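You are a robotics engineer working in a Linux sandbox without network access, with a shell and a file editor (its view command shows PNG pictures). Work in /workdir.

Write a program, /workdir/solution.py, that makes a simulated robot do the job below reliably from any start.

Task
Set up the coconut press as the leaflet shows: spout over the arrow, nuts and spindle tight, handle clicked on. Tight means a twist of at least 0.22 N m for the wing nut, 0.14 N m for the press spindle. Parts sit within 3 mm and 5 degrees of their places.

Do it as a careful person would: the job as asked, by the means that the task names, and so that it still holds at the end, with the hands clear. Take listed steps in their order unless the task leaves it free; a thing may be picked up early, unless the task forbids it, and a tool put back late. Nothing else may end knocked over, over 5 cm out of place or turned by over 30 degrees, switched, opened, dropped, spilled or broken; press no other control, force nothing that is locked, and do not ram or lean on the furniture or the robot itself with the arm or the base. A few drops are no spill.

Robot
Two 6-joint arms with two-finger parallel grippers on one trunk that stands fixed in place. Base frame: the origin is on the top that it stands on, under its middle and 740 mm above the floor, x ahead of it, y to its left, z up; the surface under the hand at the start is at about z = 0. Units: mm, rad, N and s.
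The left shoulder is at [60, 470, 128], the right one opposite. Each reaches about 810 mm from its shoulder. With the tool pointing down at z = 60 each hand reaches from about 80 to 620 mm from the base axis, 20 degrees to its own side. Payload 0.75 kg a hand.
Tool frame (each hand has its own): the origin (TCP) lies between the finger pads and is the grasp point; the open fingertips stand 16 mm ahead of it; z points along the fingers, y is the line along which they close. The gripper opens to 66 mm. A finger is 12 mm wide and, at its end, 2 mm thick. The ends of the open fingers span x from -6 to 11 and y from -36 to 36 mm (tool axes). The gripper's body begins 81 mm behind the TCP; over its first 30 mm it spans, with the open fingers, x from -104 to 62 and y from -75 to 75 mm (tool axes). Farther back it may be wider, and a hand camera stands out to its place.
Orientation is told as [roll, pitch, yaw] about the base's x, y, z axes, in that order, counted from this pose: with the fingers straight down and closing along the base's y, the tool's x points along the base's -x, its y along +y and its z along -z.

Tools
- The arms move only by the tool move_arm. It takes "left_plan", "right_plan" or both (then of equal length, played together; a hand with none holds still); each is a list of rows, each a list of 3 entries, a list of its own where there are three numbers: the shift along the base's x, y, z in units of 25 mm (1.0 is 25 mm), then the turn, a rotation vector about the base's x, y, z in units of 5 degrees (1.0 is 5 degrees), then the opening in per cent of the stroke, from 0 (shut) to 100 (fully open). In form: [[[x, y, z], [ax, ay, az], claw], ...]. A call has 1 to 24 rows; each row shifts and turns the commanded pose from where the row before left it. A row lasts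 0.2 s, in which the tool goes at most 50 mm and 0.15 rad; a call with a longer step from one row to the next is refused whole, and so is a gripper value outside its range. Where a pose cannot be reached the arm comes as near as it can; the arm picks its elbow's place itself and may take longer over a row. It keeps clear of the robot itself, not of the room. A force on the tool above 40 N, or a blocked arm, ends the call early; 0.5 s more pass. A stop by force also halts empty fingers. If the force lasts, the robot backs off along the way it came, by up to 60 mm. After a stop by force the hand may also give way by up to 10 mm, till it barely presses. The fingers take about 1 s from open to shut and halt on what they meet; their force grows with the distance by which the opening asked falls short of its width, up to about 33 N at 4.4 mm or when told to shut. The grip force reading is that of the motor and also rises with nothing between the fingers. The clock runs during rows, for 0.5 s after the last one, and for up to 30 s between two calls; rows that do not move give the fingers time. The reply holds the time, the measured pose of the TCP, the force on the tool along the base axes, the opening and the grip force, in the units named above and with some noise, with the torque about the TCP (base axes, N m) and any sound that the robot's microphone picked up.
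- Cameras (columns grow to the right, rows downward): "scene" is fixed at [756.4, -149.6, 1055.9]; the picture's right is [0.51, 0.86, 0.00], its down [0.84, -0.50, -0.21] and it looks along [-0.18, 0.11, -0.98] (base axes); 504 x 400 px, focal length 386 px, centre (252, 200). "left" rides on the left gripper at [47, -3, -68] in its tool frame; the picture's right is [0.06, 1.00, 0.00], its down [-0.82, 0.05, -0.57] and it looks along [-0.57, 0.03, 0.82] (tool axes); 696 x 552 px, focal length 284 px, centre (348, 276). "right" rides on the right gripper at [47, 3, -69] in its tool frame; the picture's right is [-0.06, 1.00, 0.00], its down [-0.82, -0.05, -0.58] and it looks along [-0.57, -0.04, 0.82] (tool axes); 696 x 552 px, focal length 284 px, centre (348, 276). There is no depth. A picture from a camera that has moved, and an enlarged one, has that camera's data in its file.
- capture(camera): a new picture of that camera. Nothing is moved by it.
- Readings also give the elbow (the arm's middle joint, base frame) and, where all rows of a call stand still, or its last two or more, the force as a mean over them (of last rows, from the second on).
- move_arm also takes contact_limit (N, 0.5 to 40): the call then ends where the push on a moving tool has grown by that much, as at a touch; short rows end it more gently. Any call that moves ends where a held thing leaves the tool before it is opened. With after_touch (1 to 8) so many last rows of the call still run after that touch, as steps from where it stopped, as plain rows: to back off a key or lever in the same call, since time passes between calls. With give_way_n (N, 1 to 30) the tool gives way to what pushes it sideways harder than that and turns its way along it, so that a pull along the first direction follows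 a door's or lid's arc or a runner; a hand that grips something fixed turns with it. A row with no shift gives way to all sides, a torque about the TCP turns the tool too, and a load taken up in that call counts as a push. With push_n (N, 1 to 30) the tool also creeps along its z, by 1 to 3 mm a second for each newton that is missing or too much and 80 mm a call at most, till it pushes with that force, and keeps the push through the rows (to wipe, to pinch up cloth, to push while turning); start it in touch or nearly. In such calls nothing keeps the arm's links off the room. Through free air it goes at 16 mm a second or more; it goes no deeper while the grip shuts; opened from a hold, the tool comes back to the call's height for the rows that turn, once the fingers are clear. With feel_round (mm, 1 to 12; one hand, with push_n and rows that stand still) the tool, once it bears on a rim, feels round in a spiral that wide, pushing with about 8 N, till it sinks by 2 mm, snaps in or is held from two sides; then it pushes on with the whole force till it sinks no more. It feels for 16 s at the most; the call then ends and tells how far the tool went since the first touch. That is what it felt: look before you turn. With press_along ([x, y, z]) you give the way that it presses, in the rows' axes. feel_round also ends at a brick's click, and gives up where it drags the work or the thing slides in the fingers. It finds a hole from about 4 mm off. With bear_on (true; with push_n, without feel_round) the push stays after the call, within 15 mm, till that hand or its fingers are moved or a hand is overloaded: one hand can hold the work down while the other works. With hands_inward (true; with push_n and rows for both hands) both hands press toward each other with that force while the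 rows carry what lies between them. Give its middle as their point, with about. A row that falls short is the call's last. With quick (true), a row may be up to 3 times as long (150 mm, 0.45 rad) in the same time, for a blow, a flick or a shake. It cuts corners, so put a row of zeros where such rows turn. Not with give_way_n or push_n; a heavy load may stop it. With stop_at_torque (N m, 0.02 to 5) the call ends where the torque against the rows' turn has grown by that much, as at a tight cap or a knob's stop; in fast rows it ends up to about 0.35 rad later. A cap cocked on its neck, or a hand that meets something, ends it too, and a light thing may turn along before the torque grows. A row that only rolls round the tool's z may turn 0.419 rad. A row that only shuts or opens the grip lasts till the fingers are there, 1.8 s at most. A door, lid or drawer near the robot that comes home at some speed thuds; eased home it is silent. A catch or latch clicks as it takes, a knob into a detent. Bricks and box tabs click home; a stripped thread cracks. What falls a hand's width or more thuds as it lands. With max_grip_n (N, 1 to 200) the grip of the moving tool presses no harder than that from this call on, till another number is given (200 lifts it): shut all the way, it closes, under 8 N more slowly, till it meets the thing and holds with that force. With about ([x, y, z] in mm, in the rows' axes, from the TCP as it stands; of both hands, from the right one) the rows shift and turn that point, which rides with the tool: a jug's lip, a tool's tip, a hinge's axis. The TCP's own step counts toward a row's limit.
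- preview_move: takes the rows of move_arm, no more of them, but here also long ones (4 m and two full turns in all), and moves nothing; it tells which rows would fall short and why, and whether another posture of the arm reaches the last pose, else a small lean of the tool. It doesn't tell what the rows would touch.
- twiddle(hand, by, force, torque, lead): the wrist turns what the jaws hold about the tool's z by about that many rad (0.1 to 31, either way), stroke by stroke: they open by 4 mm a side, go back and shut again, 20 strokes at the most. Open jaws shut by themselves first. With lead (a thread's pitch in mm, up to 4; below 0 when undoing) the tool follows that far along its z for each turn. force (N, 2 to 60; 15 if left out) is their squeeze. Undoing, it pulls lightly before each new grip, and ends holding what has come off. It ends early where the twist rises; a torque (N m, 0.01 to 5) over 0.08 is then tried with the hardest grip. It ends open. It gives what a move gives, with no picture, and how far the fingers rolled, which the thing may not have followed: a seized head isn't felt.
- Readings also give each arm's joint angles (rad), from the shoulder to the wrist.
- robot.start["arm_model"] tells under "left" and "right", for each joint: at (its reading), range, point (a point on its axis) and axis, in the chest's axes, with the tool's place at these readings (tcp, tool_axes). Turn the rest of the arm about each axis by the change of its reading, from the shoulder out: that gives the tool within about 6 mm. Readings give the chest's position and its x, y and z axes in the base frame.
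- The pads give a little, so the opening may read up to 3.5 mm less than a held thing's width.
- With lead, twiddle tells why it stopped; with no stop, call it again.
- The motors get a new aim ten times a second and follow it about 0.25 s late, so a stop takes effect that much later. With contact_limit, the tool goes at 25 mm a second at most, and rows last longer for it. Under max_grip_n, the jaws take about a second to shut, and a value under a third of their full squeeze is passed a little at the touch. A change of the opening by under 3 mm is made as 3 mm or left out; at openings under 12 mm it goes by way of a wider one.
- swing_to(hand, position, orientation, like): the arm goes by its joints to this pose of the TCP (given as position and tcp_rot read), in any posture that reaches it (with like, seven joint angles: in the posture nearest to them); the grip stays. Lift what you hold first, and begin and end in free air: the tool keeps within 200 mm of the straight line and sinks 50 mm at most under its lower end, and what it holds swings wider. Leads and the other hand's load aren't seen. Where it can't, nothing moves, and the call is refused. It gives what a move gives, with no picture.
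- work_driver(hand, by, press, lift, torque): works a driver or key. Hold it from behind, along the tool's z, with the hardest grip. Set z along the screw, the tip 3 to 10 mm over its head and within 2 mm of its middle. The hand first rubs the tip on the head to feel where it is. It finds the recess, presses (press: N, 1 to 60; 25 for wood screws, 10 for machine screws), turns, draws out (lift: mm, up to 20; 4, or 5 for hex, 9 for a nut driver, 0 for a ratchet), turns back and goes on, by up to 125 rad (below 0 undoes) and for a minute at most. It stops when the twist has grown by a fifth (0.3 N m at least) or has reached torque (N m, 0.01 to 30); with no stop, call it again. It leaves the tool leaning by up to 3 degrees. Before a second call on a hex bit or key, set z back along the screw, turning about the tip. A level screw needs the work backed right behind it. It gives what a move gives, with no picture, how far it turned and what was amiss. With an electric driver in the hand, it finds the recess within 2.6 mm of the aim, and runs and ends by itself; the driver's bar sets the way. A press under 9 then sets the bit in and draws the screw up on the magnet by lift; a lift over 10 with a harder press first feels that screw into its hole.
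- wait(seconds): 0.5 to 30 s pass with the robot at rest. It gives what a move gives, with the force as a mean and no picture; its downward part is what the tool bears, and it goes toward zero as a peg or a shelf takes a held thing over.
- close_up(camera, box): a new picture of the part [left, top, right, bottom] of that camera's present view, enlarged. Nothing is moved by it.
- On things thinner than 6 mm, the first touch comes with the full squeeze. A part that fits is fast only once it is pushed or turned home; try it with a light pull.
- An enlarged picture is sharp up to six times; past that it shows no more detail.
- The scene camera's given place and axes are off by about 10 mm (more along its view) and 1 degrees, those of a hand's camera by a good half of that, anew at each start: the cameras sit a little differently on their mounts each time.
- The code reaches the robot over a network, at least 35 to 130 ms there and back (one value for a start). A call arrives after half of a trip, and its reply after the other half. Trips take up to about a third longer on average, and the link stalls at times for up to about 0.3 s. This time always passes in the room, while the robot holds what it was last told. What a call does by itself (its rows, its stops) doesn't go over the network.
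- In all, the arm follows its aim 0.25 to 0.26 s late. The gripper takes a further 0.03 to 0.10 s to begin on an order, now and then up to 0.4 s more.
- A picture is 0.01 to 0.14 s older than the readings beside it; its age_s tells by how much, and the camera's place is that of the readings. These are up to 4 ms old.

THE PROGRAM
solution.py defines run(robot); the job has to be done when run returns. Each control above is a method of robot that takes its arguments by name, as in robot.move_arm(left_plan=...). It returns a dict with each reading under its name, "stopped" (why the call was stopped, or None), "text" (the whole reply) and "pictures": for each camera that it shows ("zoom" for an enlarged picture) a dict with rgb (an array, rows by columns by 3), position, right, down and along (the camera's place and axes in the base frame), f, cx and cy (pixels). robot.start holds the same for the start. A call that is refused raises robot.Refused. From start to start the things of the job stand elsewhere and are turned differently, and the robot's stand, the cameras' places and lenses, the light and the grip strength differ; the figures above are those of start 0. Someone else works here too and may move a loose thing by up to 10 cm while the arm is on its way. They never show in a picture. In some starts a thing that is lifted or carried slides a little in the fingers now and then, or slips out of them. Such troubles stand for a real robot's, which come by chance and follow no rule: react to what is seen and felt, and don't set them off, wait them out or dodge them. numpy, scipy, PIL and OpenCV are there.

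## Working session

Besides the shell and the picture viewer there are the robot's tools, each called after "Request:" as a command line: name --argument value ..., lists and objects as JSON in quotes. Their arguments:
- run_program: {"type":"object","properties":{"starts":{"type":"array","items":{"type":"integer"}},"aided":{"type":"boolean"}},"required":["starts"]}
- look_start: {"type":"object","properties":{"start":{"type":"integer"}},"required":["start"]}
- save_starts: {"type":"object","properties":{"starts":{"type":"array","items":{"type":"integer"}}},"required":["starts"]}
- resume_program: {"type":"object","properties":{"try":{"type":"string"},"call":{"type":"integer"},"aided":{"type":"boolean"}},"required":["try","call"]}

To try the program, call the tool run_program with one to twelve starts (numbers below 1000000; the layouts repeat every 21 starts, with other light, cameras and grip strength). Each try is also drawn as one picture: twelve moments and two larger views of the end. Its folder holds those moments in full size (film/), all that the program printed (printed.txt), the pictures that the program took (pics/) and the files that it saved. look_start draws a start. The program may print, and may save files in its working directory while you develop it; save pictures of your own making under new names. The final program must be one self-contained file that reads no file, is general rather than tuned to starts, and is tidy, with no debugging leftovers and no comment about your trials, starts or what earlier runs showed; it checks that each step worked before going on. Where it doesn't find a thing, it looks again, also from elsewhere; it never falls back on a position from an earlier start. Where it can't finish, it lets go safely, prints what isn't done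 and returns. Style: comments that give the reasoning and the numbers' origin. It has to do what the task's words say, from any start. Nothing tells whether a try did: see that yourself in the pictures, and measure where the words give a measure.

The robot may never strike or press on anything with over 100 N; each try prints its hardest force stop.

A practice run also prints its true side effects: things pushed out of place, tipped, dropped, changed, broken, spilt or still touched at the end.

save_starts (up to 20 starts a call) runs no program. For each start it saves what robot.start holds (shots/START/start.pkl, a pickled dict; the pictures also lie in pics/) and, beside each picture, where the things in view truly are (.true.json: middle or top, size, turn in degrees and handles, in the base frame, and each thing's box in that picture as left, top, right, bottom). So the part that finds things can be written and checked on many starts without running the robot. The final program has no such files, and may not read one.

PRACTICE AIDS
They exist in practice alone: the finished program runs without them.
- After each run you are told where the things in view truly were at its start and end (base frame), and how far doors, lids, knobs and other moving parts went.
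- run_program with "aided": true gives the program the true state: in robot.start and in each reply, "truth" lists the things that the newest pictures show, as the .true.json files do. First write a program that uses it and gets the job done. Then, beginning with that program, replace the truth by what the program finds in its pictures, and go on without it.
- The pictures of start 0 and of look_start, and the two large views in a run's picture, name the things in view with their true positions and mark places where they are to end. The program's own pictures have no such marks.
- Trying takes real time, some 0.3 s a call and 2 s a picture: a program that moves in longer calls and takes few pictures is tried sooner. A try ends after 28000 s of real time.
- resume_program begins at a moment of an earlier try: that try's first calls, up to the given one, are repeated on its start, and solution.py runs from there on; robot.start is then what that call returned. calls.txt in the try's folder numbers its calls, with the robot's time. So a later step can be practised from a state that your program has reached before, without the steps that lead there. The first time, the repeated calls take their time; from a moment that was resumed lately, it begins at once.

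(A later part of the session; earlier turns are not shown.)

View /workdir/runs/002_start1/pics/000_scene.png

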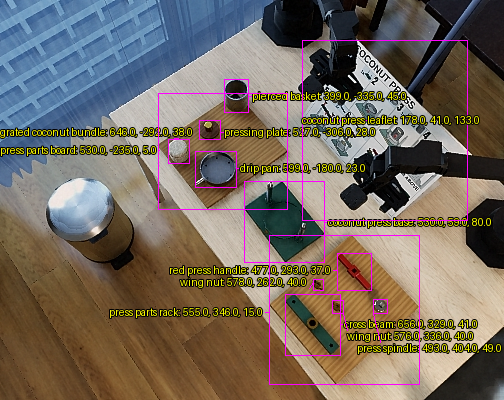

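```bash
cd /workdir; cat > tab.py <<'E'
import json,pickle,numpy as np,cv2,sys
from collections import defaultdict
D=defaultdict(list)
for s in range(20):
    t=json.load(open(f'shots/{s}/pics/000_scene.true.json'))['things']
    for x in t: D[x['name']].append((s,x))
for n,l in D.items():
    print(n)
    for s,x in l: print('  ',s,x['centre'],x['size'],x['yaw'],x['tilt'],x['foot_top_z'], {k:v for k,v in x.items() if k not in('name','centre','size','yaw','tilt','foot_top_z','box')})
ims=[]
for s in range(20):
    st=pickle.load(open(f'shots/{s}/start.pkl','rb'))
    p=st['pictures']['scene']; print(s,p['position'],p['along'],p['f'],p['rgb'].shape, st['pictures']['left']['f'],st['pictures']['right']['f'],st['left_position'],st['right_position'],st['chest position'])
    im=p['rgb'][:,:,::-1].copy(); cv2.putText(im,str(s),(5,20),0,0.7,(0,255,255),2); ims.append(im)
import os; os.makedirs('tmp',exist_ok=True)
for k in range(2):
    a=ims[k*12:(k+1)*12]
    while len(a)<12:a.append(a[0]*0)
    cv2.imwrite(f'tmp/m{k}.png',np.vstack([np.hstack(a[i*4:i*4+4]) for i in range(3)]))
E
python3 tab.py
```

```text
coconut press base
   0 [500.0, 50.0, 80.0] [200.0, 140.0, 160.0] 90.0 0 [0.0, 160.0] {}
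   1 [530.0, 59.0, 80.0] [200.0, 140.0, 160.0] 88.0 0 [0.0, 160.0] {}
   2 [511.0, 13.0, 80.0] [200.0, 140.0, 160.0] 89.0 0 [0.0, 160.0] {}
   3 [524.0, -23.0, 80.0] [200.0, 140.0, 160.0] 100.0 0 [0.0, 160.0] {}
   4 [534.0, 71.0, 80.0] [200.0, 140.0, 160.0] 87.0 0 [0.0, 160.0] {}
   5 [536.0, 78.0, 80.0] [200.0, 140.0, 160.0] 95.0 0 [0.0, 160.0] {}
   6 [509.0, 63.0, 80.0] [200.0, 140.0, 160.0] 87.0 0 [0.0, 160.0] {}
   7 [535.0, 72.0, 80.0] [200.0, 140.0, 160.0] 89.0 0 [0.0, 160.0] {}
   8 [500.0, 50.0, 80.0] [200.0, 140.0, 160.0] 90.0 0 [0.0, 160.0] {}
   9 [506.0, 76.0, 80.0] [200.0, 140.0, 160.0] 88.0 0 [0.0, 160.0] {}
   10 [524.0, 72.0, 80.0] [200.0, 140.0, 160.0] 104.0 0 [0.0, 160.0] {}
   11 [505.0, 75.0, 80.0] [200.0, 140.0, 160.0] 92.0 0 [0.0, 160.0] {}
   12 [527.0, 70.0, 80.0] [200.0, 140.0, 160.0] 97.0 0 [0.0, 160.0] {}
   13 [511.0, 76.0, 80.0] [200.0, 140.0, 160.0] 93.0 0 [0.0, 160.0] {}
   14 [519.0, 77.0, 80.0] [200.0, 140.0, 160.0] 87.0 0 [0.0, 160.0] {}
   15 [512.0, 75.0, 80.0] [200.0, 140.0, 160.0] 96.0 0 [0.0, 160.0] {}
   16 [519.0, 87.0, 80.0] [200.0, 140.0, 160.0] 90.0 0 [0.0, 160.0] {}
   17 [513.0, 69.0, 80.0] [200.0, 140.0, 160.0] 95.0 0 [0.0, 160.0] {}
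   18 [509.0, 55.0, 80.0] [200.0, 140.0, 160.0] 85.0 0 [0.0, 160.0] {}
   19 [515.0, 67.0, 80.0] [200.0, 140.0, 160.0] 96.0 0 [0.0, 160.0] {}
drip pan
   0 [614.0, -185.0, 23.0] [104.0, 133.0, 26.0] 90.0 0 [10.0, 36.0] {}
   1 [599.0, -180.0, 23.0] [104.0, 133.0, 26.0] 90.0 0 [10.0, 36.0] {}
   2 [574.0, -207.0, 23.0] [104.0, 133.0, 26.0] -103.0 0 [10.0, 36.0] {}
   3 [593.0, -272.0, 23.0] [104.0, 133.0, 26.0] -27.0 0 [10.0, 36.0] {}
   4 [618.0, -213.0, 23.0] [104.0, 133.0, 26.0] 85.0 0 [10.0, 36.0] {}
   5 [633.0, -144.0, 23.0] [104.0, 133.0, 26.0] -174.0 0 [10.0, 36.0] {}
   6 [613.0, -209.0, 23.0] [104.0, 133.0, 26.0] 16.0 0 [10.0, 36.0] {}
   7 [628.0, -186.0, 23.0] [104.0, 133.0, 26.0] 34.0 0 [10.0, 36.0] {}
   8 [649.0, -197.0, 23.0] [104.0, 133.0, 26.0] 74.0 0 [10.0, 36.0] {}
   9 [653.0, -348.0, 23.0] [104.0, 133.0, 26.0] 16.0 0 [10.0, 36.0] {}
   10 [613.0, -196.0, 23.0] [104.0, 133.0, 26.0] -92.0 0 [10.0, 36.0] {}
   11 [591.0, -173.0, 23.0] [104.0, 133.0, 26.0] -99.0 0 [10.0, 36.0] {}
   12 [573.0, -202.0, 23.0] [104.0, 133.0, 26.0] 175.0 0 [10.0, 36.0] {}
   13 [635.0, -149.0, 23.0] [104.0, 133.0, 26.0] -87.0 0 [10.0, 36.0] {}
   14 [604.0, -168.0, 23.0] [104.0, 133.0, 26.0] 100.0 0 [10.0, 36.0] {}
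   15 [624.0, -151.0, 23.0] [104.0, 133.0, 26.0] -112.0 0 [10.0, 36.0] {}
   16 [657.0, -183.0, 23.0] [104.0, 133.0, 26.0] 36.0 0 [10.0, 36.0] {}
   17 [662.0, -174.0, 23.0] [104.0, 133.0, 26.0] 104.0 0 [10.0, 36.0] {}
   18 [549.0, -157.0, 23.0] [104.0, 133.0, 26.0] -18.0 0 [10.0, 36.0] {}
   19 [637.0, -161.0, 23.0] [104.0, 133.0, 26.0] -153.0 0 [10.0, 36.0] {}
pierced basket
   0 [363.0, -310.0, 40.0] [72.0, 72.0, 70.0] 53.0 9 [-2.0, 83.0] {}
   1 [399.0, -335.0, 45.0] [72.0, 72.0, 70.0] -38.0 0 [10.0, 80.0] {}
   2 [416.0, -317.0, 45.0] [72.0, 72.0, 70.0] 13.0 0 [10.0, 80.0] {}
   3 [394.0, -362.0, 45.0] [72.0, 72.0, 70.0] 81.0 0 [10.0, 80.0] {}
   4 [443.0, -345.0, 45.0] [72.0, 72.0, 70.0] 11.0 0 [10.0, 80.0] {}
   5 [407.0, -336.0, 45.0] [72.0, 72.0, 70.0] -143.0 0 [10.0, 80.0] {}
   6 [399.0, -360.0, 42.0] [72.0, 72.0, 70.0] -67.0 14 [-3.0, 88.0] {}
   7 [479.0, -275.0, 45.0] [72.0, 72.0, 70.0] -79.0 0 [10.0, 80.0] {}
   8 [417.0, -351.0, 45.0] [72.0, 72.0, 70.0] 168.0 0 [10.0, 80.0] {}
   9 [518.0, -332.0, 45.0] [72.0, 72.0, 70.0] -175.0 0 [10.0, 80.0] {}
   10 [363.0, -362.0, 40.0] [72.0, 72.0, 70.0] -90.0 9 [-2.0, 83.0] {}
   11 [409.0, -368.0, 43.0] [72.0, 72.0, 70.0] -63.0 15 [-4.0, 90.0] {}
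   12 [480.0, -328.0, 45.0] [72.0, 72.0, 70.0] 89.0 0 [10.0, 80.0] {}
   13 [367.0, -299.0, 41.0] [72.0, 72.0, 70.0] 63.0 10 [-2.0, 84.0] {}
   14 [405.0, -316.0, 45.0] [72.0, 72.0, 70.0] -85.0 0 [10.0, 80.0] {}
   15 [407.0, -312.0, 45.0] [72.0, 72.0, 70.0] 96.0 0 [10.0, 80.0] {}
   16 [418.0, -281.0, 45.0] [72.0, 72.0, 70.0] -60.0 0 [10.0, 80.0] {}
   17 [420.0, -343.0, 45.0] [72.0, 72.0, 70.0] 87.0 0 [10.0, 80.0] {}
   18 [469.0, -301.0, 45.0] [72.0, 72.0, 70.0] -16.0 0 [10.0, 80.0] {}
   19 [382.0, -298.0, 45.0] [72.0, 72.0, 70.0] -133.0 0 [10.0, 80.0] {}
grated coconut bundle
   0 [635.0, -81.0, 28.0] [58.0, 58.0, 55.0] 158.0 0 [0.0, 55.0] {}
   1 [646.0, -292.0, 38.0] [58.0, 58.0, 55.0] 78.0 0 [10.0, 65.0] {}
   2 [552.0, -352.0, 38.0] [58.0, 58.0, 55.0] 175.0 0 [10.0, 65.0] {}
   3 [412.0, -460.0, 38.0] [58.0, 58.0, 55.0] 73.0 0 [10.0, 65.0] {}
   4 [464.0, -194.0, 38.0] [58.0, 58.0, 55.0] 85.0 0 [10.0, 65.0] {}
   5 [445.0, -175.0, 38.0] [58.0, 58.0, 55.0] 90.0 0 [10.0, 65.0] {}
   6 [445.0, -175.0, 38.0] [58.0, 58.0, 55.0] 90.0 0 [10.0, 65.0] {}
   7 [454.0, -183.0, 38.0] [58.0, 58.0, 55.0] 90.0 0 [10.0, 65.0] {}
   8 [633.0, -21.0, 28.0] [58.0, 58.0, 55.0] 126.0 0 [0.0, 55.0] {}
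   9 [563.0, -150.0, 38.0] [58.0, 58.0, 55.0] 39.0 0 [10.0, 65.0] {}
   10 [498.0, -329.0, 38.0] [58.0, 58.0, 55.0] -78.0 0 [10.0, 65.0] {}
   11 [640.0, 36.0, 28.0] [58.0, 58.0, 55.0] 32.0 0 [0.0, 55.0] {}
   12 [384.0, -326.0, 28.0] [58.0, 58.0, 55.0] 16.0 0 [0.0, 55.0] {}
   13 [462.0, -194.0, 38.0] [58.0, 58.0, 55.0] 88.0 0 [10.0, 65.0] {}
   14 [499.0, -329.0, 38.0] [58.0, 58.0, 55.0] -122.0 0 [10.0, 65.0] {}
   15 [466.0, -178.0, 38.0] [58.0, 58.0, 55.0] 87.0 0 [10.0, 65.0] {}
   16 [461.0, -188.0, 38.0] [58.0, 58.0, 55.0] 87.0 0 [10.0, 65.0] {}
   17 [510.0, -338.0, 38.0] [58.0, 58.0, 55.0] -42.0 0 [10.0, 65.0] {}
   18 [347.0, -306.0, 28.0] [58.0, 58.0, 55.0] -167.0 0 [0.0, 55.0] {}
   19 [517.0, -184.0, 38.0] [58.0, 58.0, 55.0] -88.0 0 [10.0, 65.0] {}
pressing plate
   0 [571.0, -330.0, 28.0] [64.0, 64.0, 36.0] -142.0 0 [10.0, 46.0] {}
   1 [527.0, -306.0, 28.0] [64.0, 64.0, 36.0] 15.0 0 [10.0, 46.0] {}
   2 [639.0, -368.0, 28.0] [64.0, 64.0, 36.0] -70.0 0 [10.0, 46.0] {}
   3 [546.0, -423.0, 28.0] [64.0, 64.0, 36.0] 4.0 0 [10.0, 46.0] {}
   4 [562.0, -313.0, 28.0] [64.0, 64.0, 36.0] -23.0 0 [10.0, 46.0] {}
   5 [554.0, -341.0, 28.0] [64.0, 64.0, 36.0] -13.0 0 [10.0, 46.0] {}
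   6 [612.0, -352.0, 28.0] [64.0, 64.0, 36.0] 146.0 0 [10.0, 46.0] {}
   7 [588.0, -340.0, 28.0] [64.0, 64.0, 36.0] 140.0 0 [10.0, 46.0] {}
   8 [579.0, -349.0, 28.0] [64.0, 64.0, 36.0] -84.0 0 [10.0, 46.0] {}
   9 [368.0, -304.0, 24.0] [64.0, 64.0, 36.0] -102.0 14 [-2.0, 51.0] {}
   10 [622.0, -323.0, 28.0] [64.0, 64.0, 36.0] 4.0 0 [10.0, 46.0] {}
   11 [597.0, -340.0, 28.0] [64.0, 64.0, 36.0] -153.0 0 [10.0, 46.0] {}
   12 [573.0, -356.0, 28.0] [64.0, 64.0, 36.0] 102.0 0 [10.0, 46.0] {}
   13 [569.0, -347.0, 28.0] [64.0, 64.0, 36.0] -14.0 0 [10.0, 46.0] {}
   14 [631.0, -348.0, 28.0] [64.0, 64.0, 36.0] -93.0 0 [10.0, 46.0] {}
   15 [608.0, -352.0, 28.0] [64.0, 64.0, 36.0] -33.0 0 [10.0, 46.0] {}
   16 [567.0, -336.0, 28.0] [64.0, 64.0, 36.0] -113.0 0 [10.0, 46.0] {}
   17 [619.0, -348.0, 28.0] [64.0, 64.0, 36.0] 43.0 0 [10.0, 46.0] {}
   18 [562.0, -339.0, 28.0] [64.0, 64.0, 36.0] 96.0 0 [10.0, 46.0] {}
   19 [593.0, -318.0, 28.0] [64.0, 64.0, 36.0] -104.0 0 [10.0, 46.0] {}
cross beam
   0 [639.0, 299.0, 41.0] [176.0, 30.0, 24.0] 84.0 0 [29.0, 53.0] {}
   1 [656.0, 329.0, 41.0] [176.0, 30.0, 24.0] 92.0 0 [29.0, 53.0] {}
   2 [630.0, 260.0, 41.0] [176.0, 30.0, 24.0] 87.0 0 [29.0, 53.0] {}
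   3 [647.0, 223.0, 41.0] [176.0, 30.0, 24.0] 92.0 0 [29.0, 53.0] {}
   4 [659.0, 327.0, 41.0] [176.0, 30.0, 24.0] 88.0 0 [29.0, 53.0] {}
   5 [653.0, 341.0, 41.0] [176.0, 30.0, 24.0] 97.0 0 [29.0, 53.0] {}
   6 [659.0, 319.0, 41.0] [176.0, 30.0, 24.0] 90.0 0 [29.0, 53.0] {}
   7 [636.0, 310.0, 41.0] [176.0, 30.0, 24.0] 89.0 0 [29.0, 53.0] {}
   8 [641.0, 335.0, 41.0] [176.0, 30.0, 24.0] 99.0 0 [29.0, 53.0] {}
   9 [646.0, 321.0, 41.0] [176.0, 30.0, 24.0] 93.0 0 [29.0, 53.0] {}
   10 [654.0, 337.0, 41.0] [176.0, 30.0, 24.0] 92.0 0 [29.0, 53.0] {}
   11 [640.0, 310.0, 41.0] [176.0, 30.0, 24.0] 88.0 0 [29.0, 53.0] {}
   12 [653.0, 313.0, 41.0] [176.0, 30.0, 24.0] 85.0 0 [29.0, 53.0] {}
   13 [659.0, 330.0, 41.0] [176.0, 30.0, 24.0] 88.0 0 [29.0, 53.0] {}
   14 [628.0, 312.0, 41.0] [176.0, 30.0, 24.0] 88.0 0 [29.0, 53.0] {}
   15 [644.0, 323.0, 41.0] [176.0, 30.0, 24.0] 93.0 0 [29.0, 53.0] {}
   16 [652.0, 322.0, 41.0] [176.0, 30.0, 24.0] 91.0 0 [29.0, 53.0] {}
   17 [657.0, 334.0, 41.0] [176.0, 30.0, 24.0] 91.0 0 [29.0, 53.0] {}
   18 [642.0, 287.0, 41.0] [176.0, 30.0, 24.0] 89.0 0 [29.0, 53.0] {}
   19 [654.0, 304.0, 41.0] [176.0, 30.0, 24.0] 88.0 0 [29.0, 53.0] {}
wing nut
   0 [553.0, 243.0, 40.0] [38.0, 18.0, 22.0] 84.0 0 [29.0, 51.0] {}
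   0 [561.0, 318.0, 40.0] [38.0, 18.0, 22.0] 84.0 0 [29.0, 51.0] {}
   1 [578.0, 262.0, 40.0] [38.0, 18.0, 22.0] 92.0 0 [29.0, 51.0] {}
   1 [576.0, 336.0, 40.0] [38.0, 18.0, 22.0] 92.0 0 [29.0, 51.0] {}
   2 [548.0, 199.0, 40.0] [38.0, 18.0, 22.0] 87.0 0 [29.0, 51.0] {}
   2 [551.0, 274.0, 40.0] [38.0, 18.0, 22.0] 87.0 0 [29.0, 51.0] {}
   3 [570.0, 155.0, 40.0] [38.0, 18.0, 22.0] 92.0 0 [29.0, 51.0] {}
   3 [567.0, 230.0, 40.0] [38.0, 18.0, 22.0] 92.0 0 [29.0, 51.0] {}
   4 [576.0, 265.0, 40.0] [38.0, 18.0, 22.0] 88.0 0 [29.0, 51.0] {}
   4 [579.0, 340.0, 40.0] [38.0, 18.0, 22.0] 88.0 0 [29.0, 51.0] {}
   5 [581.0, 267.0, 40.0] [38.0, 18.0, 22.0] 97.0 0 [29.0, 51.0] {}
   5 [573.0, 342.0, 40.0] [38.0, 18.0, 22.0] 97.0 0 [29.0, 51.0] {}
   6 [579.0, 254.0, 40.0] [38.0, 18.0, 22.0] 90.0 0 [29.0, 51.0] {}
   6 [579.0, 329.0, 40.0] [38.0, 18.0, 22.0] 90.0 0 [29.0, 51.0] {}
   7 [555.0, 247.0, 40.0] [38.0, 18.0, 22.0] 89.0 0 [29.0, 51.0] {}
   7 [557.0, 322.0, 40.0] [38.0, 18.0, 22.0] 89.0 0 [29.0, 51.0] {}
   8 [572.0, 259.0, 40.0] [38.0, 18.0, 22.0] 99.0 0 [29.0, 51.0] {}
   8 [560.0, 333.0, 40.0] [38.0, 18.0, 22.0] 99.0 0 [29.0, 51.0] {}
   9 [570.0, 251.0, 40.0] [38.0, 18.0, 22.0] 93.0 0 [29.0, 51.0] {}
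   9 [566.0, 326.0, 40.0] [38.0, 18.0, 22.0] 93.0 0 [29.0, 51.0] {}
   10 [577.0, 270.0, 40.0] [38.0, 18.0, 22.0] 92.0 0 [29.0, 51.0] {}
   10 [574.0, 344.0, 40.0] [38.0, 18.0, 22.0] 92.0 0 [29.0, 51.0] {}
   11 [558.0, 248.0, 40.0] [38.0, 18.0, 22.0] 88.0 0 [29.0, 51.0] {}
   11 [561.0, 323.0, 40.0] [38.0, 18.0, 22.0] 88.0 0 [29.0, 51.0] {}
   12 [567.0, 256.0, 40.0] [38.0, 18.0, 22.0] 85.0 0 [29.0, 51.0] {}
   12 [574.0, 331.0, 40.0] [38.0, 18.0, 22.0] 85.0 0 [29.0, 51.0] {}
   13 [577.0, 267.0, 40.0] [38.0, 18.0, 22.0] 88.0 0 [29.0, 51.0] {}
   13 [580.0, 342.0, 40.0] [38.0, 18.0, 22.0] 88.0 0 [29.0, 51.0] {}
   14 [545.0, 250.0, 40.0] [38.0, 18.0, 22.0] 88.0 0 [29.0, 51.0] {}
   14 [548.0, 325.0, 40.0] [38.0, 18.0, 22.0] 88.0 0 [29.0, 51.0] {}
   15 [567.0, 254.0, 40.0] [38.0, 18.0, 22.0] 93.0 0 [29.0, 51.0] {}
   15 [564.0, 329.0, 40.0] [38.0, 18.0, 22.0] 93.0 0 [29.0, 51.0] {}
   16 [573.0, 256.0, 40.0] [38.0, 18.0, 22.0] 91.0 0 [29.0, 51.0] {}
   16 [572.0, 331.0, 40.0] [38.0, 18.0, 22.0] 91.0 0 [29.0, 51.0] {}
   17 [578.0, 268.0, 40.0] [38.0, 18.0, 22.0] 91.0 0 [29.0, 51.0] {}
   17 [577.0, 343.0, 40.0] [38.0, 18.0, 22.0] 91.0 0 [29.0, 51.0] {}
   18 [560.0, 223.0, 40.0] [38.0, 18.0, 22.0] 89.0 0 [29.0, 51.0] {}
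   18 [562.0, 298.0, 40.0] [38.0, 18.0, 22.0] 89.0 0 [29.0, 51.0] {}
   19 [571.0, 242.0, 40.0] [38.0, 18.0, 22.0] 88.0 0 [29.0, 51.0] {}
   19 [574.0, 317.0, 40.0] [38.0, 18.0, 22.0] 88.0 0 [29.0, 51.0] {}
press spindle
   0 [489.0, 396.0, 49.0] [32.0, 32.0, 88.0] 84.0 0 [5.0, 93.0] {}
   1 [493.0, 404.0, 49.0] [32.0, 32.0, 88.0] 92.0 0 [5.0, 93.0] {}
   2 [474.0, 347.0, 49.0] [32.0, 32.0, 88.0] 87.0 0 [5.0, 93.0] {}
   3 [485.0, 297.0, 49.0] [32.0, 32.0, 88.0] 92.0 0 [5.0, 93.0] {}
   4 [502.0, 413.0, 49.0] [32.0, 32.0, 88.0] 88.0 0 [5.0, 93.0] {}
   5 [485.0, 402.0, 49.0] [32.0, 32.0, 88.0] 97.0 0 [5.0, 93.0] {}
   6 [498.0, 398.0, 49.0] [32.0, 32.0, 88.0] 90.0 0 [5.0, 93.0] {}
   7 [478.0, 394.0, 49.0] [32.0, 32.0, 88.0] 89.0 0 [5.0, 93.0] {}
   8 [470.0, 390.0, 49.0] [32.0, 32.0, 88.0] 99.0 0 [5.0, 93.0] {}
   9 [482.0, 392.0, 49.0] [32.0, 32.0, 88.0] 93.0 0 [5.0, 93.0] {}
   10 [491.0, 412.0, 49.0] [32.0, 32.0, 88.0] 92.0 0 [5.0, 93.0] {}
   11 [484.0, 396.0, 49.0] [32.0, 32.0, 88.0] 88.0 0 [5.0, 93.0] {}
   12 [501.0, 408.0, 49.0] [32.0, 32.0, 88.0] 85.0 0 [5.0, 93.0] {}
   13 [502.0, 414.0, 49.0] [32.0, 32.0, 88.0] 88.0 0 [5.0, 93.0] {}
   14 [470.0, 397.0, 49.0] [32.0, 32.0, 88.0] 88.0 0 [5.0, 93.0] {}
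   15 [481.0, 395.0, 49.0] [32.0, 32.0, 88.0] 93.0 0 [5.0, 93.0] {}
   16 [491.0, 400.0, 49.0] [32.0, 32.0, 88.0] 91.0 0 [5.0, 93.0] {}
   17 [496.0, 412.0, 49.0] [32.0, 32.0, 88.0] 91.0 0 [5.0, 93.0] {}
   18 [483.0, 370.0, 49.0] [32.0, 32.0, 88.0] 89.0 0 [5.0, 93.0] {}
   19 [497.0, 390.0, 49.0] [32.0, 32.0, 88.0] 88.0 0 [5.0, 93.0] {}
red press handle
   0 [457.0, 289.0, 37.0] [120.0, 24.0, 16.0] 84.0 0 [29.0, 45.0] {}
   1 [477.0, 293.0, 37.0] [120.0, 24.0, 16.0] 92.0 0 [29.0, 45.0] {}
   2 [449.0, 238.0, 37.0] [120.0, 24.0, 16.0] 87.0 0 [29.0, 45.0] {}
   3 [469.0, 186.0, 37.0] [120.0, 24.0, 16.0] 92.0 0 [29.0, 45.0] {}
   4 [478.0, 304.0, 37.0] [120.0, 24.0, 16.0] 88.0 0 [29.0, 45.0] {}
   5 [478.0, 290.0, 37.0] [120.0, 24.0, 16.0] 97.0 0 [29.0, 45.0] {}
   6 [479.0, 288.0, 37.0] [120.0, 24.0, 16.0] 90.0 0 [29.0, 45.0] {}
   7 [456.0, 285.0, 37.0] [120.0, 24.0, 16.0] 89.0 0 [29.0, 45.0] {}
   8 [467.0, 278.0, 37.0] [120.0, 24.0, 16.0] 99.0 0 [29.0, 45.0] {}
   9 [468.0, 281.0, 37.0] [120.0, 24.0, 16.0] 93.0 0 [29.0, 45.0] {}
   10 [475.0, 301.0, 37.0] [120.0, 24.0, 16.0] 92.0 0 [29.0, 45.0] {}
   11 [459.0, 287.0, 37.0] [120.0, 24.0, 16.0] 88.0 0 [29.0, 45.0] {}
   12 [471.0, 300.0, 37.0] [120.0, 24.0, 16.0] 85.0 0 [29.0, 45.0] {}
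   13 [479.0, 305.0, 37.0] [120.0, 24.0, 16.0] 88.0 0 [29.0, 45.0] {}
   14 [447.0, 288.0, 37.0] [120.0, 24.0, 16.0] 88.0 0 [29.0, 45.0] {}
   15 [466.0, 285.0, 37.0] [120.0, 24.0, 16.0] 93.0 0 [29.0, 45.0] {}
   16 [473.0, 290.0, 37.0] [120.0, 24.0, 16.0] 91.0 0 [29.0, 45.0] {}
   17 [478.0, 302.0, 37.0] [120.0, 24.0, 16.0] 91.0 0 [29.0, 45.0] {}
   18 [461.0, 260.0, 37.0] [120.0, 24.0, 16.0] 89.0 0 [29.0, 45.0] {}
   19 [473.0, 281.0, 37.0] [120.0, 24.0, 16.0] 88.0 0 [29.0, 45.0] {}
coconut press leaflet
   0 [186.0, 49.0, 133.0] [420.0, 193.0, 265.0] 89.0 0 [0.0, 265.0] {}
   1 [178.0, 41.0, 133.0] [420.0, 193.0, 265.0] 88.0 0 [0.0, 265.0] {}
   2 [172.0, 21.0, 133.0] [420.0, 193.0, 265.0] 91.0 0 [0.0, 265.0] {}
   3 [210.0, -19.0, 133.0] [420.0, 193.0, 265.0] 88.0 0 [0.0, 265.0] {}
   4 [190.0, 70.0, 133.0] [420.0, 193.0, 265.0] 83.0 0 [0.0, 265.0] {}
   5 [188.0, 51.0, 133.0] [420.0, 193.0, 265.0] 87.0 0 [0.0, 265.0] {}
   6 [192.0, 21.0, 133.0] [420.0, 193.0, 265.0] 89.0 0 [0.0, 265.0] {}
   7 [182.0, 39.0, 133.0] [420.0, 193.0, 265.0] 96.0 0 [0.0, 265.0] {}
   8 [173.0, 88.0, 133.0] [420.0, 193.0, 265.0] 87.0 0 [0.0, 265.0] {}
   9 [186.0, 83.0, 133.0] [420.0, 193.0, 265.0] 91.0 0 [0.0, 265.0] {}
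   10 [196.0, 71.0, 133.0] [420.0, 193.0, 265.0] 96.0 0 [0.0, 265.0] {}
   11 [193.0, 74.0, 133.0] [420.0, 193.0, 265.0] 89.0 0 [0.0, 265.0] {}
   12 [178.0, 47.0, 133.0] [420.0, 193.0, 265.0] 86.0 0 [0.0, 265.0] {}
   13 [182.0, 47.0, 133.0] [420.0, 193.0, 265.0] 94.0 0 [0.0, 265.0] {}
   14 [188.0, 48.0, 133.0] [420.0, 193.0, 265.0] 96.0 0 [0.0, 265.0] {}
   15 [208.0, 50.0, 133.0] [420.0, 193.0, 265.0] 90.0 0 [0.0, 265.0] {}
   16 [196.0, 58.0, 133.0] [420.0, 193.0, 265.0] 88.0 0 [0.0, 265.0] {}
   17 [202.0, 80.0, 133.0] [420.0, 193.0, 265.0] 91.0 0 [0.0, 265.0] {}
   18 [187.0, 49.0, 133.0] [420.0, 193.0, 265.0] 87.0 0 [0.0, 265.0] {}
   19 [185.0, 39.0, 133.0] [420.0, 193.0, 265.0] 95.0 0 [0.0, 265.0] {}
press parts rack
   0 [542.0, 330.0, 15.0] [260.0, 300.0, 29.0] 84.0 0 [0.0, 29.0] {}
   1 [555.0, 346.0, 15.0] [260.0, 300.0, 29.0] 92.0 0 [0.0, 29.0] {}
   2 [531.0, 285.0, 15.0] [260.0, 300.0, 29.0] 87.0 0 [0.0, 29.0] {}
   3 [547.0, 239.0, 15.0] [260.0, 300.0, 29.0] 92.0 0 [0.0, 29.0] {}
   4 [560.0, 351.0, 15.0] [260.0, 300.0, 29.0] 88.0 0 [0.0, 29.0] {}
   6 [559.0, 339.0, 15.0] [260.0, 300.0, 29.0] 90.0 0 [0.0, 29.0] {}
   8 [539.0, 340.0, 15.0] [260.0, 300.0, 29.0] 99.0 0 [0.0, 29.0] {}
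   9 [545.0, 335.0, 15.0] [260.0, 300.0, 29.0] 93.0 0 [0.0, 29.0] {}
   12 [555.0, 342.0, 15.0] [260.0, 300.0, 29.0] 85.0 0 [0.0, 29.0] {}
   13 [560.0, 353.0, 15.0] [260.0, 300.0, 29.0] 88.0 0 [0.0, 29.0] {}
   15 [543.0, 338.0, 15.0] [260.0, 300.0, 29.0] 93.0 0 [0.0, 29.0] {}
   17 [557.0, 353.0, 15.0] [260.0, 300.0, 29.0] 91.0 0 [0.0, 29.0] {}
   18 [542.0, 309.0, 15.0] [260.0, 300.0, 29.0] 89.0 0 [0.0, 29.0] {}
press parts board
   0 [544.0, -240.0, 5.0] [260.0, 300.0, 10.0] 90.0 0 [0.0, 10.0] {}
   1 [530.0, -235.0, 5.0] [260.0, 300.0, 10.0] 90.0 0 [0.0, 10.0] {}
   3 [530.0, -335.0, 5.0] [260.0, 300.0, 10.0] 90.0 0 [0.0, 10.0] {}
   4 [543.0, -262.0, 5.0] [260.0, 300.0, 10.0] 85.0 0 [0.0, 10.0] {}
   5 [530.0, -235.0, 5.0] [260.0, 300.0, 10.0] 90.0 0 [0.0, 10.0] {}
   6 [530.0, -235.0, 5.0] [260.0, 300.0, 10.0] 90.0 0 [0.0, 10.0] {}
   7 [540.0, -243.0, 5.0] [260.0, 300.0, 10.0] 90.0 0 [0.0, 10.0] {}
   8 [532.0, -239.0, 5.0] [260.0, 300.0, 10.0] 91.0 0 [0.0, 10.0] {}
   9 [537.0, -251.0, 5.0] [260.0, 300.0, 10.0] 88.0 0 [0.0, 10.0] {}
   10 [530.0, -235.0, 5.0] [260.0, 300.0, 10.0] 90.0 0 [0.0, 10.0] {}
   11 [530.0, -235.0, 5.0] [260.0, 300.0, 10.0] 90.0 0 [0.0, 10.0] {}
   12 [566.0, -259.0, 5.0] [260.0, 300.0, 10.0] 89.0 0 [0.0, 10.0] {}
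   14 [533.0, -270.0, 5.0] [260.0, 300.0, 10.0] 92.0 0 [0.0, 10.0] {}
   15 [548.0, -242.0, 5.0] [260.0, 300.0, 10.0] 87.0 0 [0.0, 10.0] {}
   16 [542.0, -253.0, 5.0] [260.0, 300.0, 10.0] 87.0 0 [0.0, 10.0] {}
   17 [543.0, -245.0, 5.0] [260.0, 300.0, 10.0] 88.0 0 [0.0, 10.0] {}
   19 [530.0, -235.0, 5.0] [260.0, 300.0, 10.0] 90.0 0 [0.0, 10.0] {}
0 [ 756.4 -149.6 1055.9] [-0.178   0.1052 -0.9784] 385.5 (400, 504, 3) 283.5 283.5 [360.4, 211.1, 219.2] [323.1, -139.5, 219.2] [0.2, 0.1, 127.9]
1 [ 866.1  343.2 1360.1] [-0.2144 -0.2777 -0.9364] 498.6 (400, 504, 3) 283.5 283.5 [370.2, 193.1, 218.6] [275.7, -80.7, 256.8] [0.0, 0.0, 128.0]
2 [1161.1 -860.6  739.8] [-0.6371  0.5499 -0.5401] 386.2 (400, 504, 3) 283.5 283.5 [337.8, 100.0, 218.4] [316.8, -727.8, 266.2] [0.1, 0.0, 127.9]
3 [ 742.3 -353.7 1036. ] [-0.1409  0.2125 -0.967 ] 411.7 (400, 504, 3) 283.5 283.5 [345.3, 68.6, 217.6] [422.1, -303.3, 219.4] [0.0, -0.1, 127.9]
4 [1065.6  451.7  774.9] [-0.5122 -0.4791 -0.7128] 416.3 (400, 504, 3) 283.5 283.5 [366.2, 200.4, 219.8] [333.7, -109.8, 219.1] [-0.0, -0.1, 127.9]
5 [ 875.8  107.5 1187.2] [-0.2986  0.0231 -0.9541] 385.5 (400, 504, 3) 283.5 283.5 [314.2, 730.6, 240.8] [332.6, -111.7, 218.4] [0.1, -0.1, 127.8]
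6 [ 767.1  -71.9 1090.7] [-0.1762  0.0278 -0.984 ] 427.4 (400, 504, 3) 283.5 283.5 [308.3, 174.9, 280.8] [314.7, -160.3, 258.9] [-0.0, -0.0, 127.9]
7 [ 895.3  343.5 1530.5] [-0.2709 -0.1248 -0.9545] 470.5 (400, 504, 3) 283.5 283.5 [312.0, 731.6, 212.2] [325.8, -133.4, 267.7] [-0.1, -0.1, 128.1]
8 [ 773.   170.  1061.3] [-0.1692 -0.2243 -0.9597] 359.4 (400, 504, 3) 283.5 283.5 [311.3, 168.2, 277.4] [328.9, -123.4, 218.2] [-0.1, 0.1, 128.1]
9 [993.5 443.  823.3] [-0.4425 -0.4633 -0.7678] 404.5 (400, 504, 3) 283.5 283.5 [371.9, 189.9, 219.5] [332.8, -112.6, 218.1] [0.0, -0.0, 128.1]
10 [ 830.   137.5 1228.1] [-0.2141 -0.0323 -0.9763] 334.3 (400, 504, 3) 283.5 283.5 [314.0, 729.4, 208.7] [336.3, -100.6, 218.1] [0.1, -0.0, 127.9]
11 [ 781.9  124.8 1236.3] [-0.1792 -0.0154 -0.9837] 345.6 (400, 504, 3) 283.5 283.5 [317.9, 725.9, 210.2] [325.8, -132.8, 218.7] [0.0, -0.1, 128.0]
12 [881.9 609.6 803.3] [-0.3091 -0.6032 -0.7352] 397.7 (400, 504, 3) 283.5 283.5 [324.2, 139.3, 219.0] [324.2, -137.6, 242.5] [0.0, 0.1, 128.0]
13 [986.  621.1 760.9] [-0.4194 -0.6214 -0.6618] 384.8 (400, 504, 3) 283.5 283.5 [304.6, 179.9, 281.0] [341.2, -702.0, 270.9] [0.0, -0.1, 128.0]
14 [ 848.   482.1 1164.2] [-0.3457 -0.3227 -0.8811] 352.5 (400, 504, 3) 283.5 283.5 [314.7, 729.2, 210.0] [335.0, -106.7, 240.7] [0.0, -0.0, 128.0]
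15 [ 777.4  230.6 1035.8] [-0.1755 -0.2776 -0.9445] 357.1 (400, 504, 3) 283.5 283.5 [328.1, 129.2, 218.6] [338.7, -91.1, 218.0] [0.1, -0.1, 128.0]
16 [1002.2 -442.9  907.1] [-0.4446  0.4596 -0.7688] 390.5 (400, 504, 3) 283.5 283.5 [307.9, 735.7, 209.8] [324.0, -136.7, 218.2] [-0.0, -0.0, 127.9]
17 [ 738.     2.4 1071.8] [-0.1479 -0.0162 -0.9889] 458.3 (400, 504, 3) 283.5 283.5 [327.5, 132.8, 218.7] [334.9, -105.6, 218.0] [-0.0, 0.2, 128.0]
18 [ 860.6 -400.1 1140.3] [-0.3332  0.1862 -0.9243] 378.0 (400, 504, 3) 283.5 283.5 [310.5, 164.2, 257.3] [330.2, -712.1, 209.1] [0.0, -0.0, 127.8]
19 [ 818.8  349.7 1180.5] [-0.312  -0.1689 -0.935 ] 344.2 (400, 504, 3) 283.5 283.5 [313.9, 731.1, 242.2] [336.3, -100.0, 218.6] [-0.2, -0.2, 128.2]
```

View /workdir/tmp/m0.png

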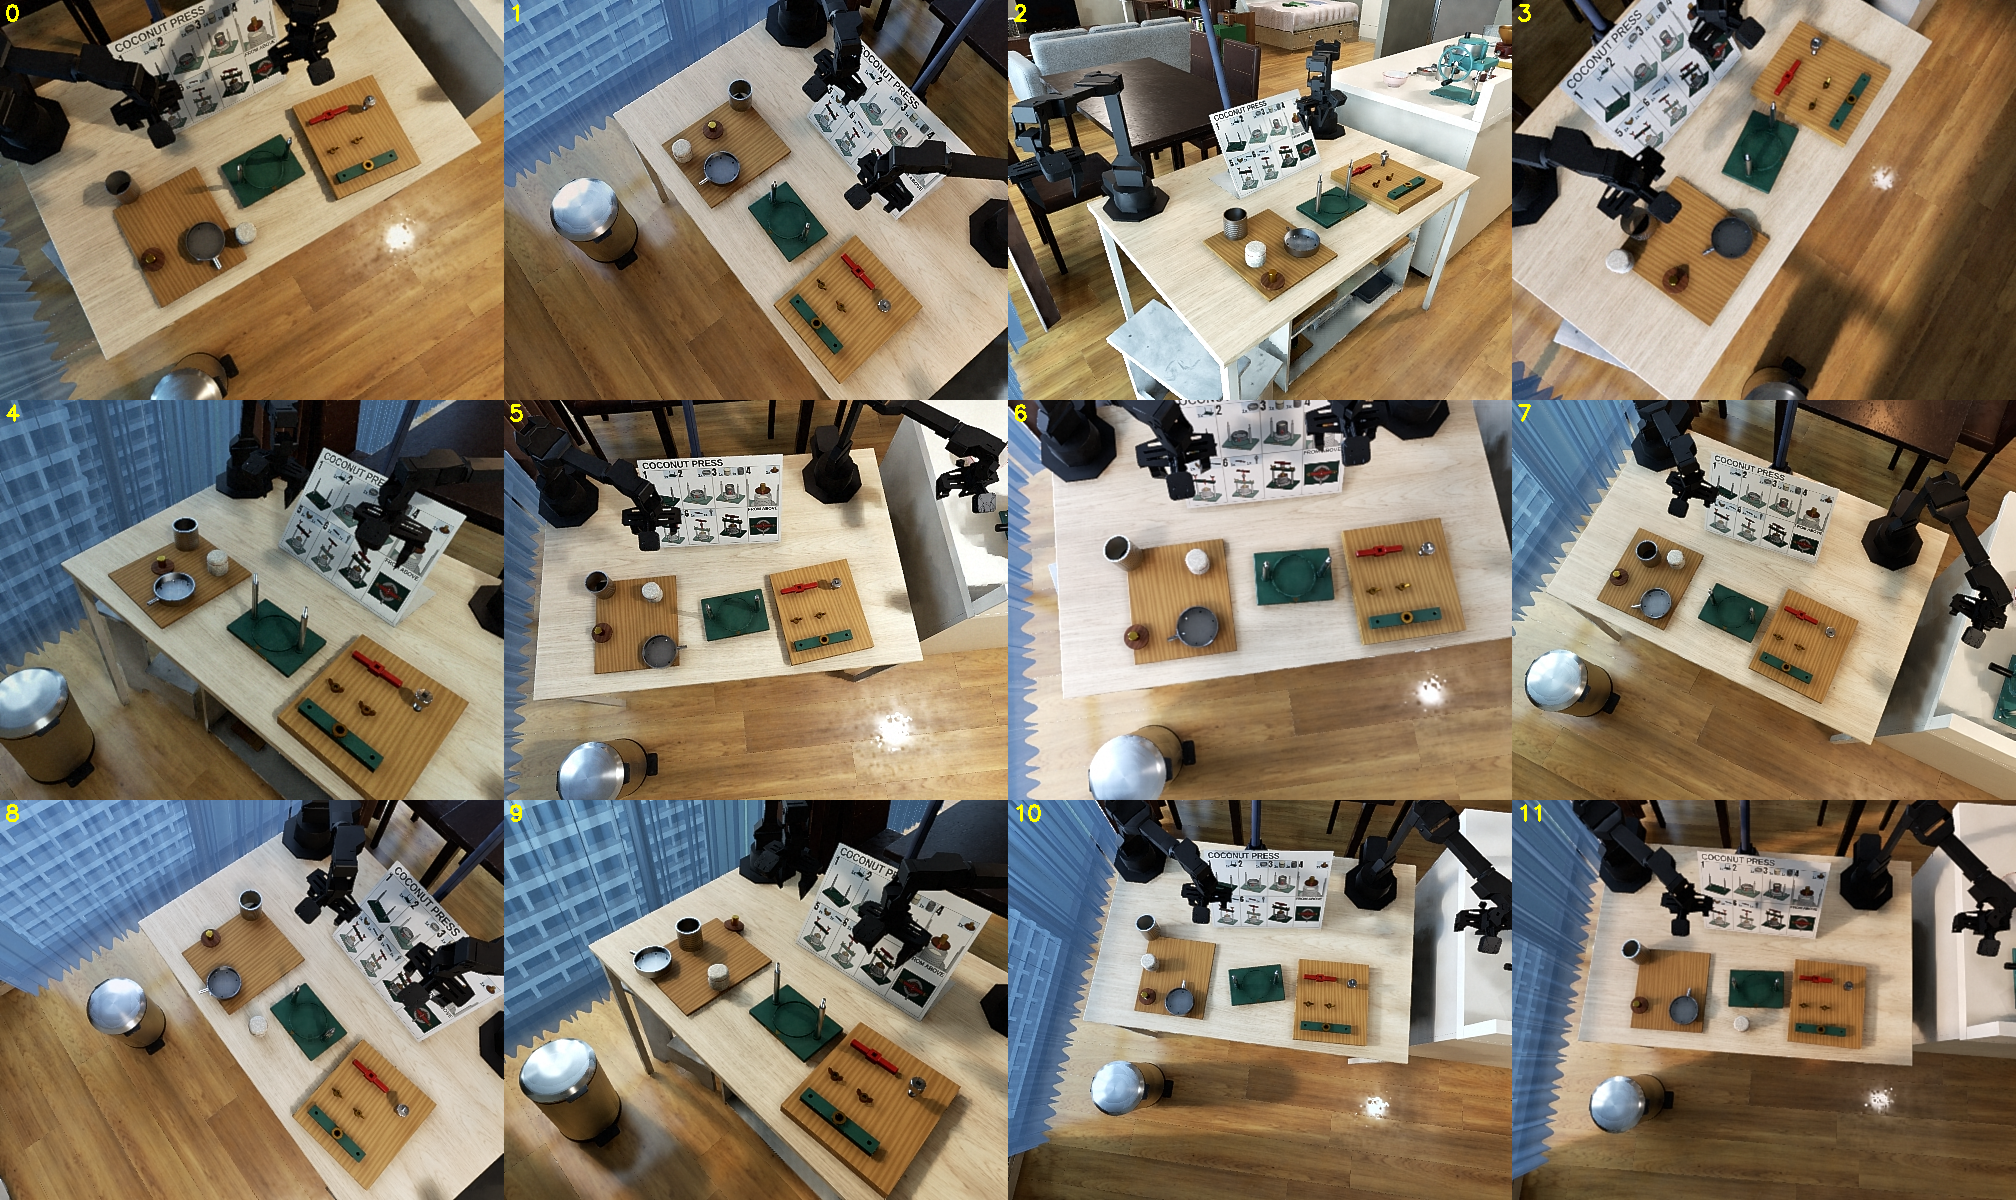

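```bash
cd /workdir; cat > solution.py <<'E'
import numpy as np, cv2
def run(robot):
    s=robot.start
    print([m for m in dir(robot) if not m.startswith('_')])
    for t in s['truth']:
        print(t)
    seen=set()
    import json
    print(json.dumps(s['truth'])[:300])
    p=s['pictures']['scene']
    def proj(P):
        d=np.array(P)-p['position']; z=d@p['along']
        return np.array([p['cx']+p['f']*(d@p['right'])/z,p['cy']+p['f']*(d@p['down'])/z]),z
    for t in s['truth']:
        n=t['name']
        if n in('press parts rack','press parts board'): continue
        uv,z=proj(t['centre'])
        r=max(t['size'])*0.65*p['f']/z+8
        r=max(r,25)
        box=[max(0,int(uv[0]-r)),max(0,int(uv[1]-r)),min(504,int(uv[0]+r)),min(400,int(uv[1]+r))]
        o=robot.close_up(camera='scene',box=box)
        z=o['pictures']['zoom']
        print(n,box,z['rgb'].shape,z['f'],z['cx'],z['cy'],o['time'])
        if 'leaflet' in n:
            l,t_,r_,b=box
            mx=(l+r_)//2;my=(t_+b)//2
            for bb in ([l,t_,mx+10,my+10],[mx-10,t_,r_,my+10],[l,my-10,mx+10,b],[mx-10,my-10,r_,b]):
                robot.close_up(camera='scene',box=bb)
    print(o['text'])
E
```

```text
(no output)
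```

Request:
run_program --starts '[2]' --aided true

```text
start 2: the program crashed; ended at 0 s after 1 calls; force stops 0; side effects: none; picture: runs/003_start2/film.png
truly, at the start (base frame, mm): coconut press base middle [511.0, 13.0, 80.0], turned 89.0 degrees; drip pan middle [574.0, -207.0, 23.0], turned -103.0 degrees; pierced basket middle [416.0, -317.0, 45.0], turned 13.0 degrees; grated coconut bundle middle [552.0, -352.0, 38.0], turned 175.0 degrees; pressing plate middle [639.0, -368.0, 28.0], turned -70.0 degrees; cross beam middle [630.0, 260.0, 41.0], turned 87.0 degrees; wing nut middle [548.0, 199.0, 40.0], turned 87.0 degrees; wing nut middle [551.0, 274.0, 40.0], turned 87.0 degrees; press spindle middle [474.0, 347.0, 49.0], turned 87.0 degrees; red press handle middle [449.0, 238.0, 37.0], turned 87.0 degrees; coconut press leaflet middle [172.0, 21.0, 133.0], turned 91.0 degrees; press parts rack middle [531.0, 285.0, 15.0], turned 87.0 degrees
truly, at the end (base frame, mm): coconut press base middle [511.0, 13.0, 80.0], turned 89.0 degrees; drip pan middle [574.0, -207.0, 23.0], turned -103.0 degrees; pierced basket middle [416.0, -317.0, 45.0], turned 13.0 degrees; grated coconut bundle middle [552.0, -352.0, 38.0], turned 175.0 degrees; pressing plate middle [639.0, -368.0, 28.0], turned -70.0 degrees; cross beam middle [630.0, 260.0, 41.0], turned 87.0 degrees; wing nut middle [548.0, 199.0, 40.0], turned 87.0 degrees; wing nut middle [551.0, 274.0, 40.0], turned 87.0 degrees; press spindle middle [474.0, 347.0, 49.0], turned 87.0 degrees; red press handle middle [449.0, 238.0, 37.0], turned 87.0 degrees; coconut press leaflet middle [172.0, 21.0, 133.0], turned 91.0 degrees; press parts rack middle [531.0, 285.0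, 15.0], turned 87.0 degrees
['Refused', 'start']
{'name': 'coconut press base', 'centre': [511.0, 13.0, 80.0], 'size': [200.0, 140.0, 160.0], 'yaw': 89.0, 'tilt': 0, 'foot_top_z': [0.0, 160.0]}
{'name': 'drip pan', 'centre': [574.0, -207.0, 23.0], 'size': [104.0, 133.0, 26.0], 'yaw': -103.0, 'tilt': 0, 'foot_top_z': [10.0, 36.0]}
{'name': 'pierced basket', 'centre': [416.0, -317.0, 45.0], 'size': [72.0, 72.0, 70.0], 'yaw': 13.0, 'tilt': 0, 'foot_top_z': [10.0, 80.0]}
{'name': 'grated coconut bundle', 'centre': [552.0, -352.0, 38.0], 'size': [58.0, 58.0, 55.0], 'yaw': 175.0, 'tilt': 0, 'foot_top_z': [10.0, 65.0]}
{'name': 'pressing plate', 'centre': [639.0, -368.0, 28.0], 'size': [64.0, 64.0, 36.0], 'yaw': -70.0, 'tilt': 0, 'foot_top_z': [10.0, 46.0]}
{'name': 'cross beam', 'centre': [630.0, 260.0, 41.0], 'size': [176.0, 30.0, 24.0], 'yaw': 87.0, 'tilt': 0, 'foot_top_z': [29.0, 53.0]}
{'name': 'wing nut', 'centre': [548.0, 199.0, 40.0], 'size': [38.0, 18.0, 22.0], 'yaw': 87.0, 'tilt': 0, 'foot_top_z': [29.0, 51.0]}
{'name': 'wing nut', 'centre': [551.0, 274.0, 40.0], 'size': [38.0, 18.0, 22.0], 'yaw': 87.0, 'tilt': 0, 'foot_top_z': [29.0, 51.0]}
{'name': 'press spindle', 'centre': [474.0, 347.0, 49.0], 'size': [32.0, 32.0, 88.0], 'yaw': 87.0, 'tilt': 0, 'foot_top_z': [5.0, 93.0]}
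{'name': 'red press handle', 'centre': [449.0, 238.0, 37.0], 'size': [120.0, 24.0, 16.0], 'yaw': 87.0, 'tilt': 0, 'foot_top_z': [29.0, 45.0]}
{'name': 'coconut press leaflet', 'centre': [172.0, 21.0, 133.0], 'size': [420.0, 193.0, 265.0], 'yaw': 91.0, 'tilt': 0, 'foot_top_z': [0.0, 265.0]}
{'name': 'press parts rack', 'centre': [531.0, 285.0, 15.0], 'size': [260.0, 300.0, 29.0], 'yaw': 87.0, 'tilt': 0, 'foot_top_z': [0.0, 29.0]}
[{"name": "coconut press base", "centre": [511.0, 13.0, 80.0], "size": [200.0, 140.0, 160.0], "yaw": 89.0, "tilt": 0, "foot_top_z": [0.0, 160.0]}, {"name": "drip pan", "centre": [574.0, -207.0, 23.0], "size": [104.0, 133.0, 26.0], "yaw": -103.0, "tilt": 0, "foot_top_z": [10.0, 36.0]}, {"name": "pier
Traceback (most recent call last):
  File "solution.py", line 23, in run
    print(n,box,z['rgb'].shape,z['f'],z['cx'],z['cy'],o['time'])
                                                      ~^^^^^^^^
KeyError: 'time'
```

```bash
cd /workdir; sed -i "s/,o\['time'\])/,list(o.keys()))/" solution.py; ls -R runs/003_start2
```

```text
runs/003_start2:
calls.txt
film
film.png
pics
printed.txt
solution.py

runs/003_start2/film:
00_0s.png
01_0s.png
02_0s.png
03_0s.png
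04_0s.png
05_0s.png
06_0s.png
07_0s.png
08_0s.png
09_0s.png
10_0s.png
11_0s.png

runs/003_start2/pics:
000_left.json
000_left.png
000_right.json
000_right.png
000_scene.json
000_scene.png
001_zoom.json
001_zoom.png
```

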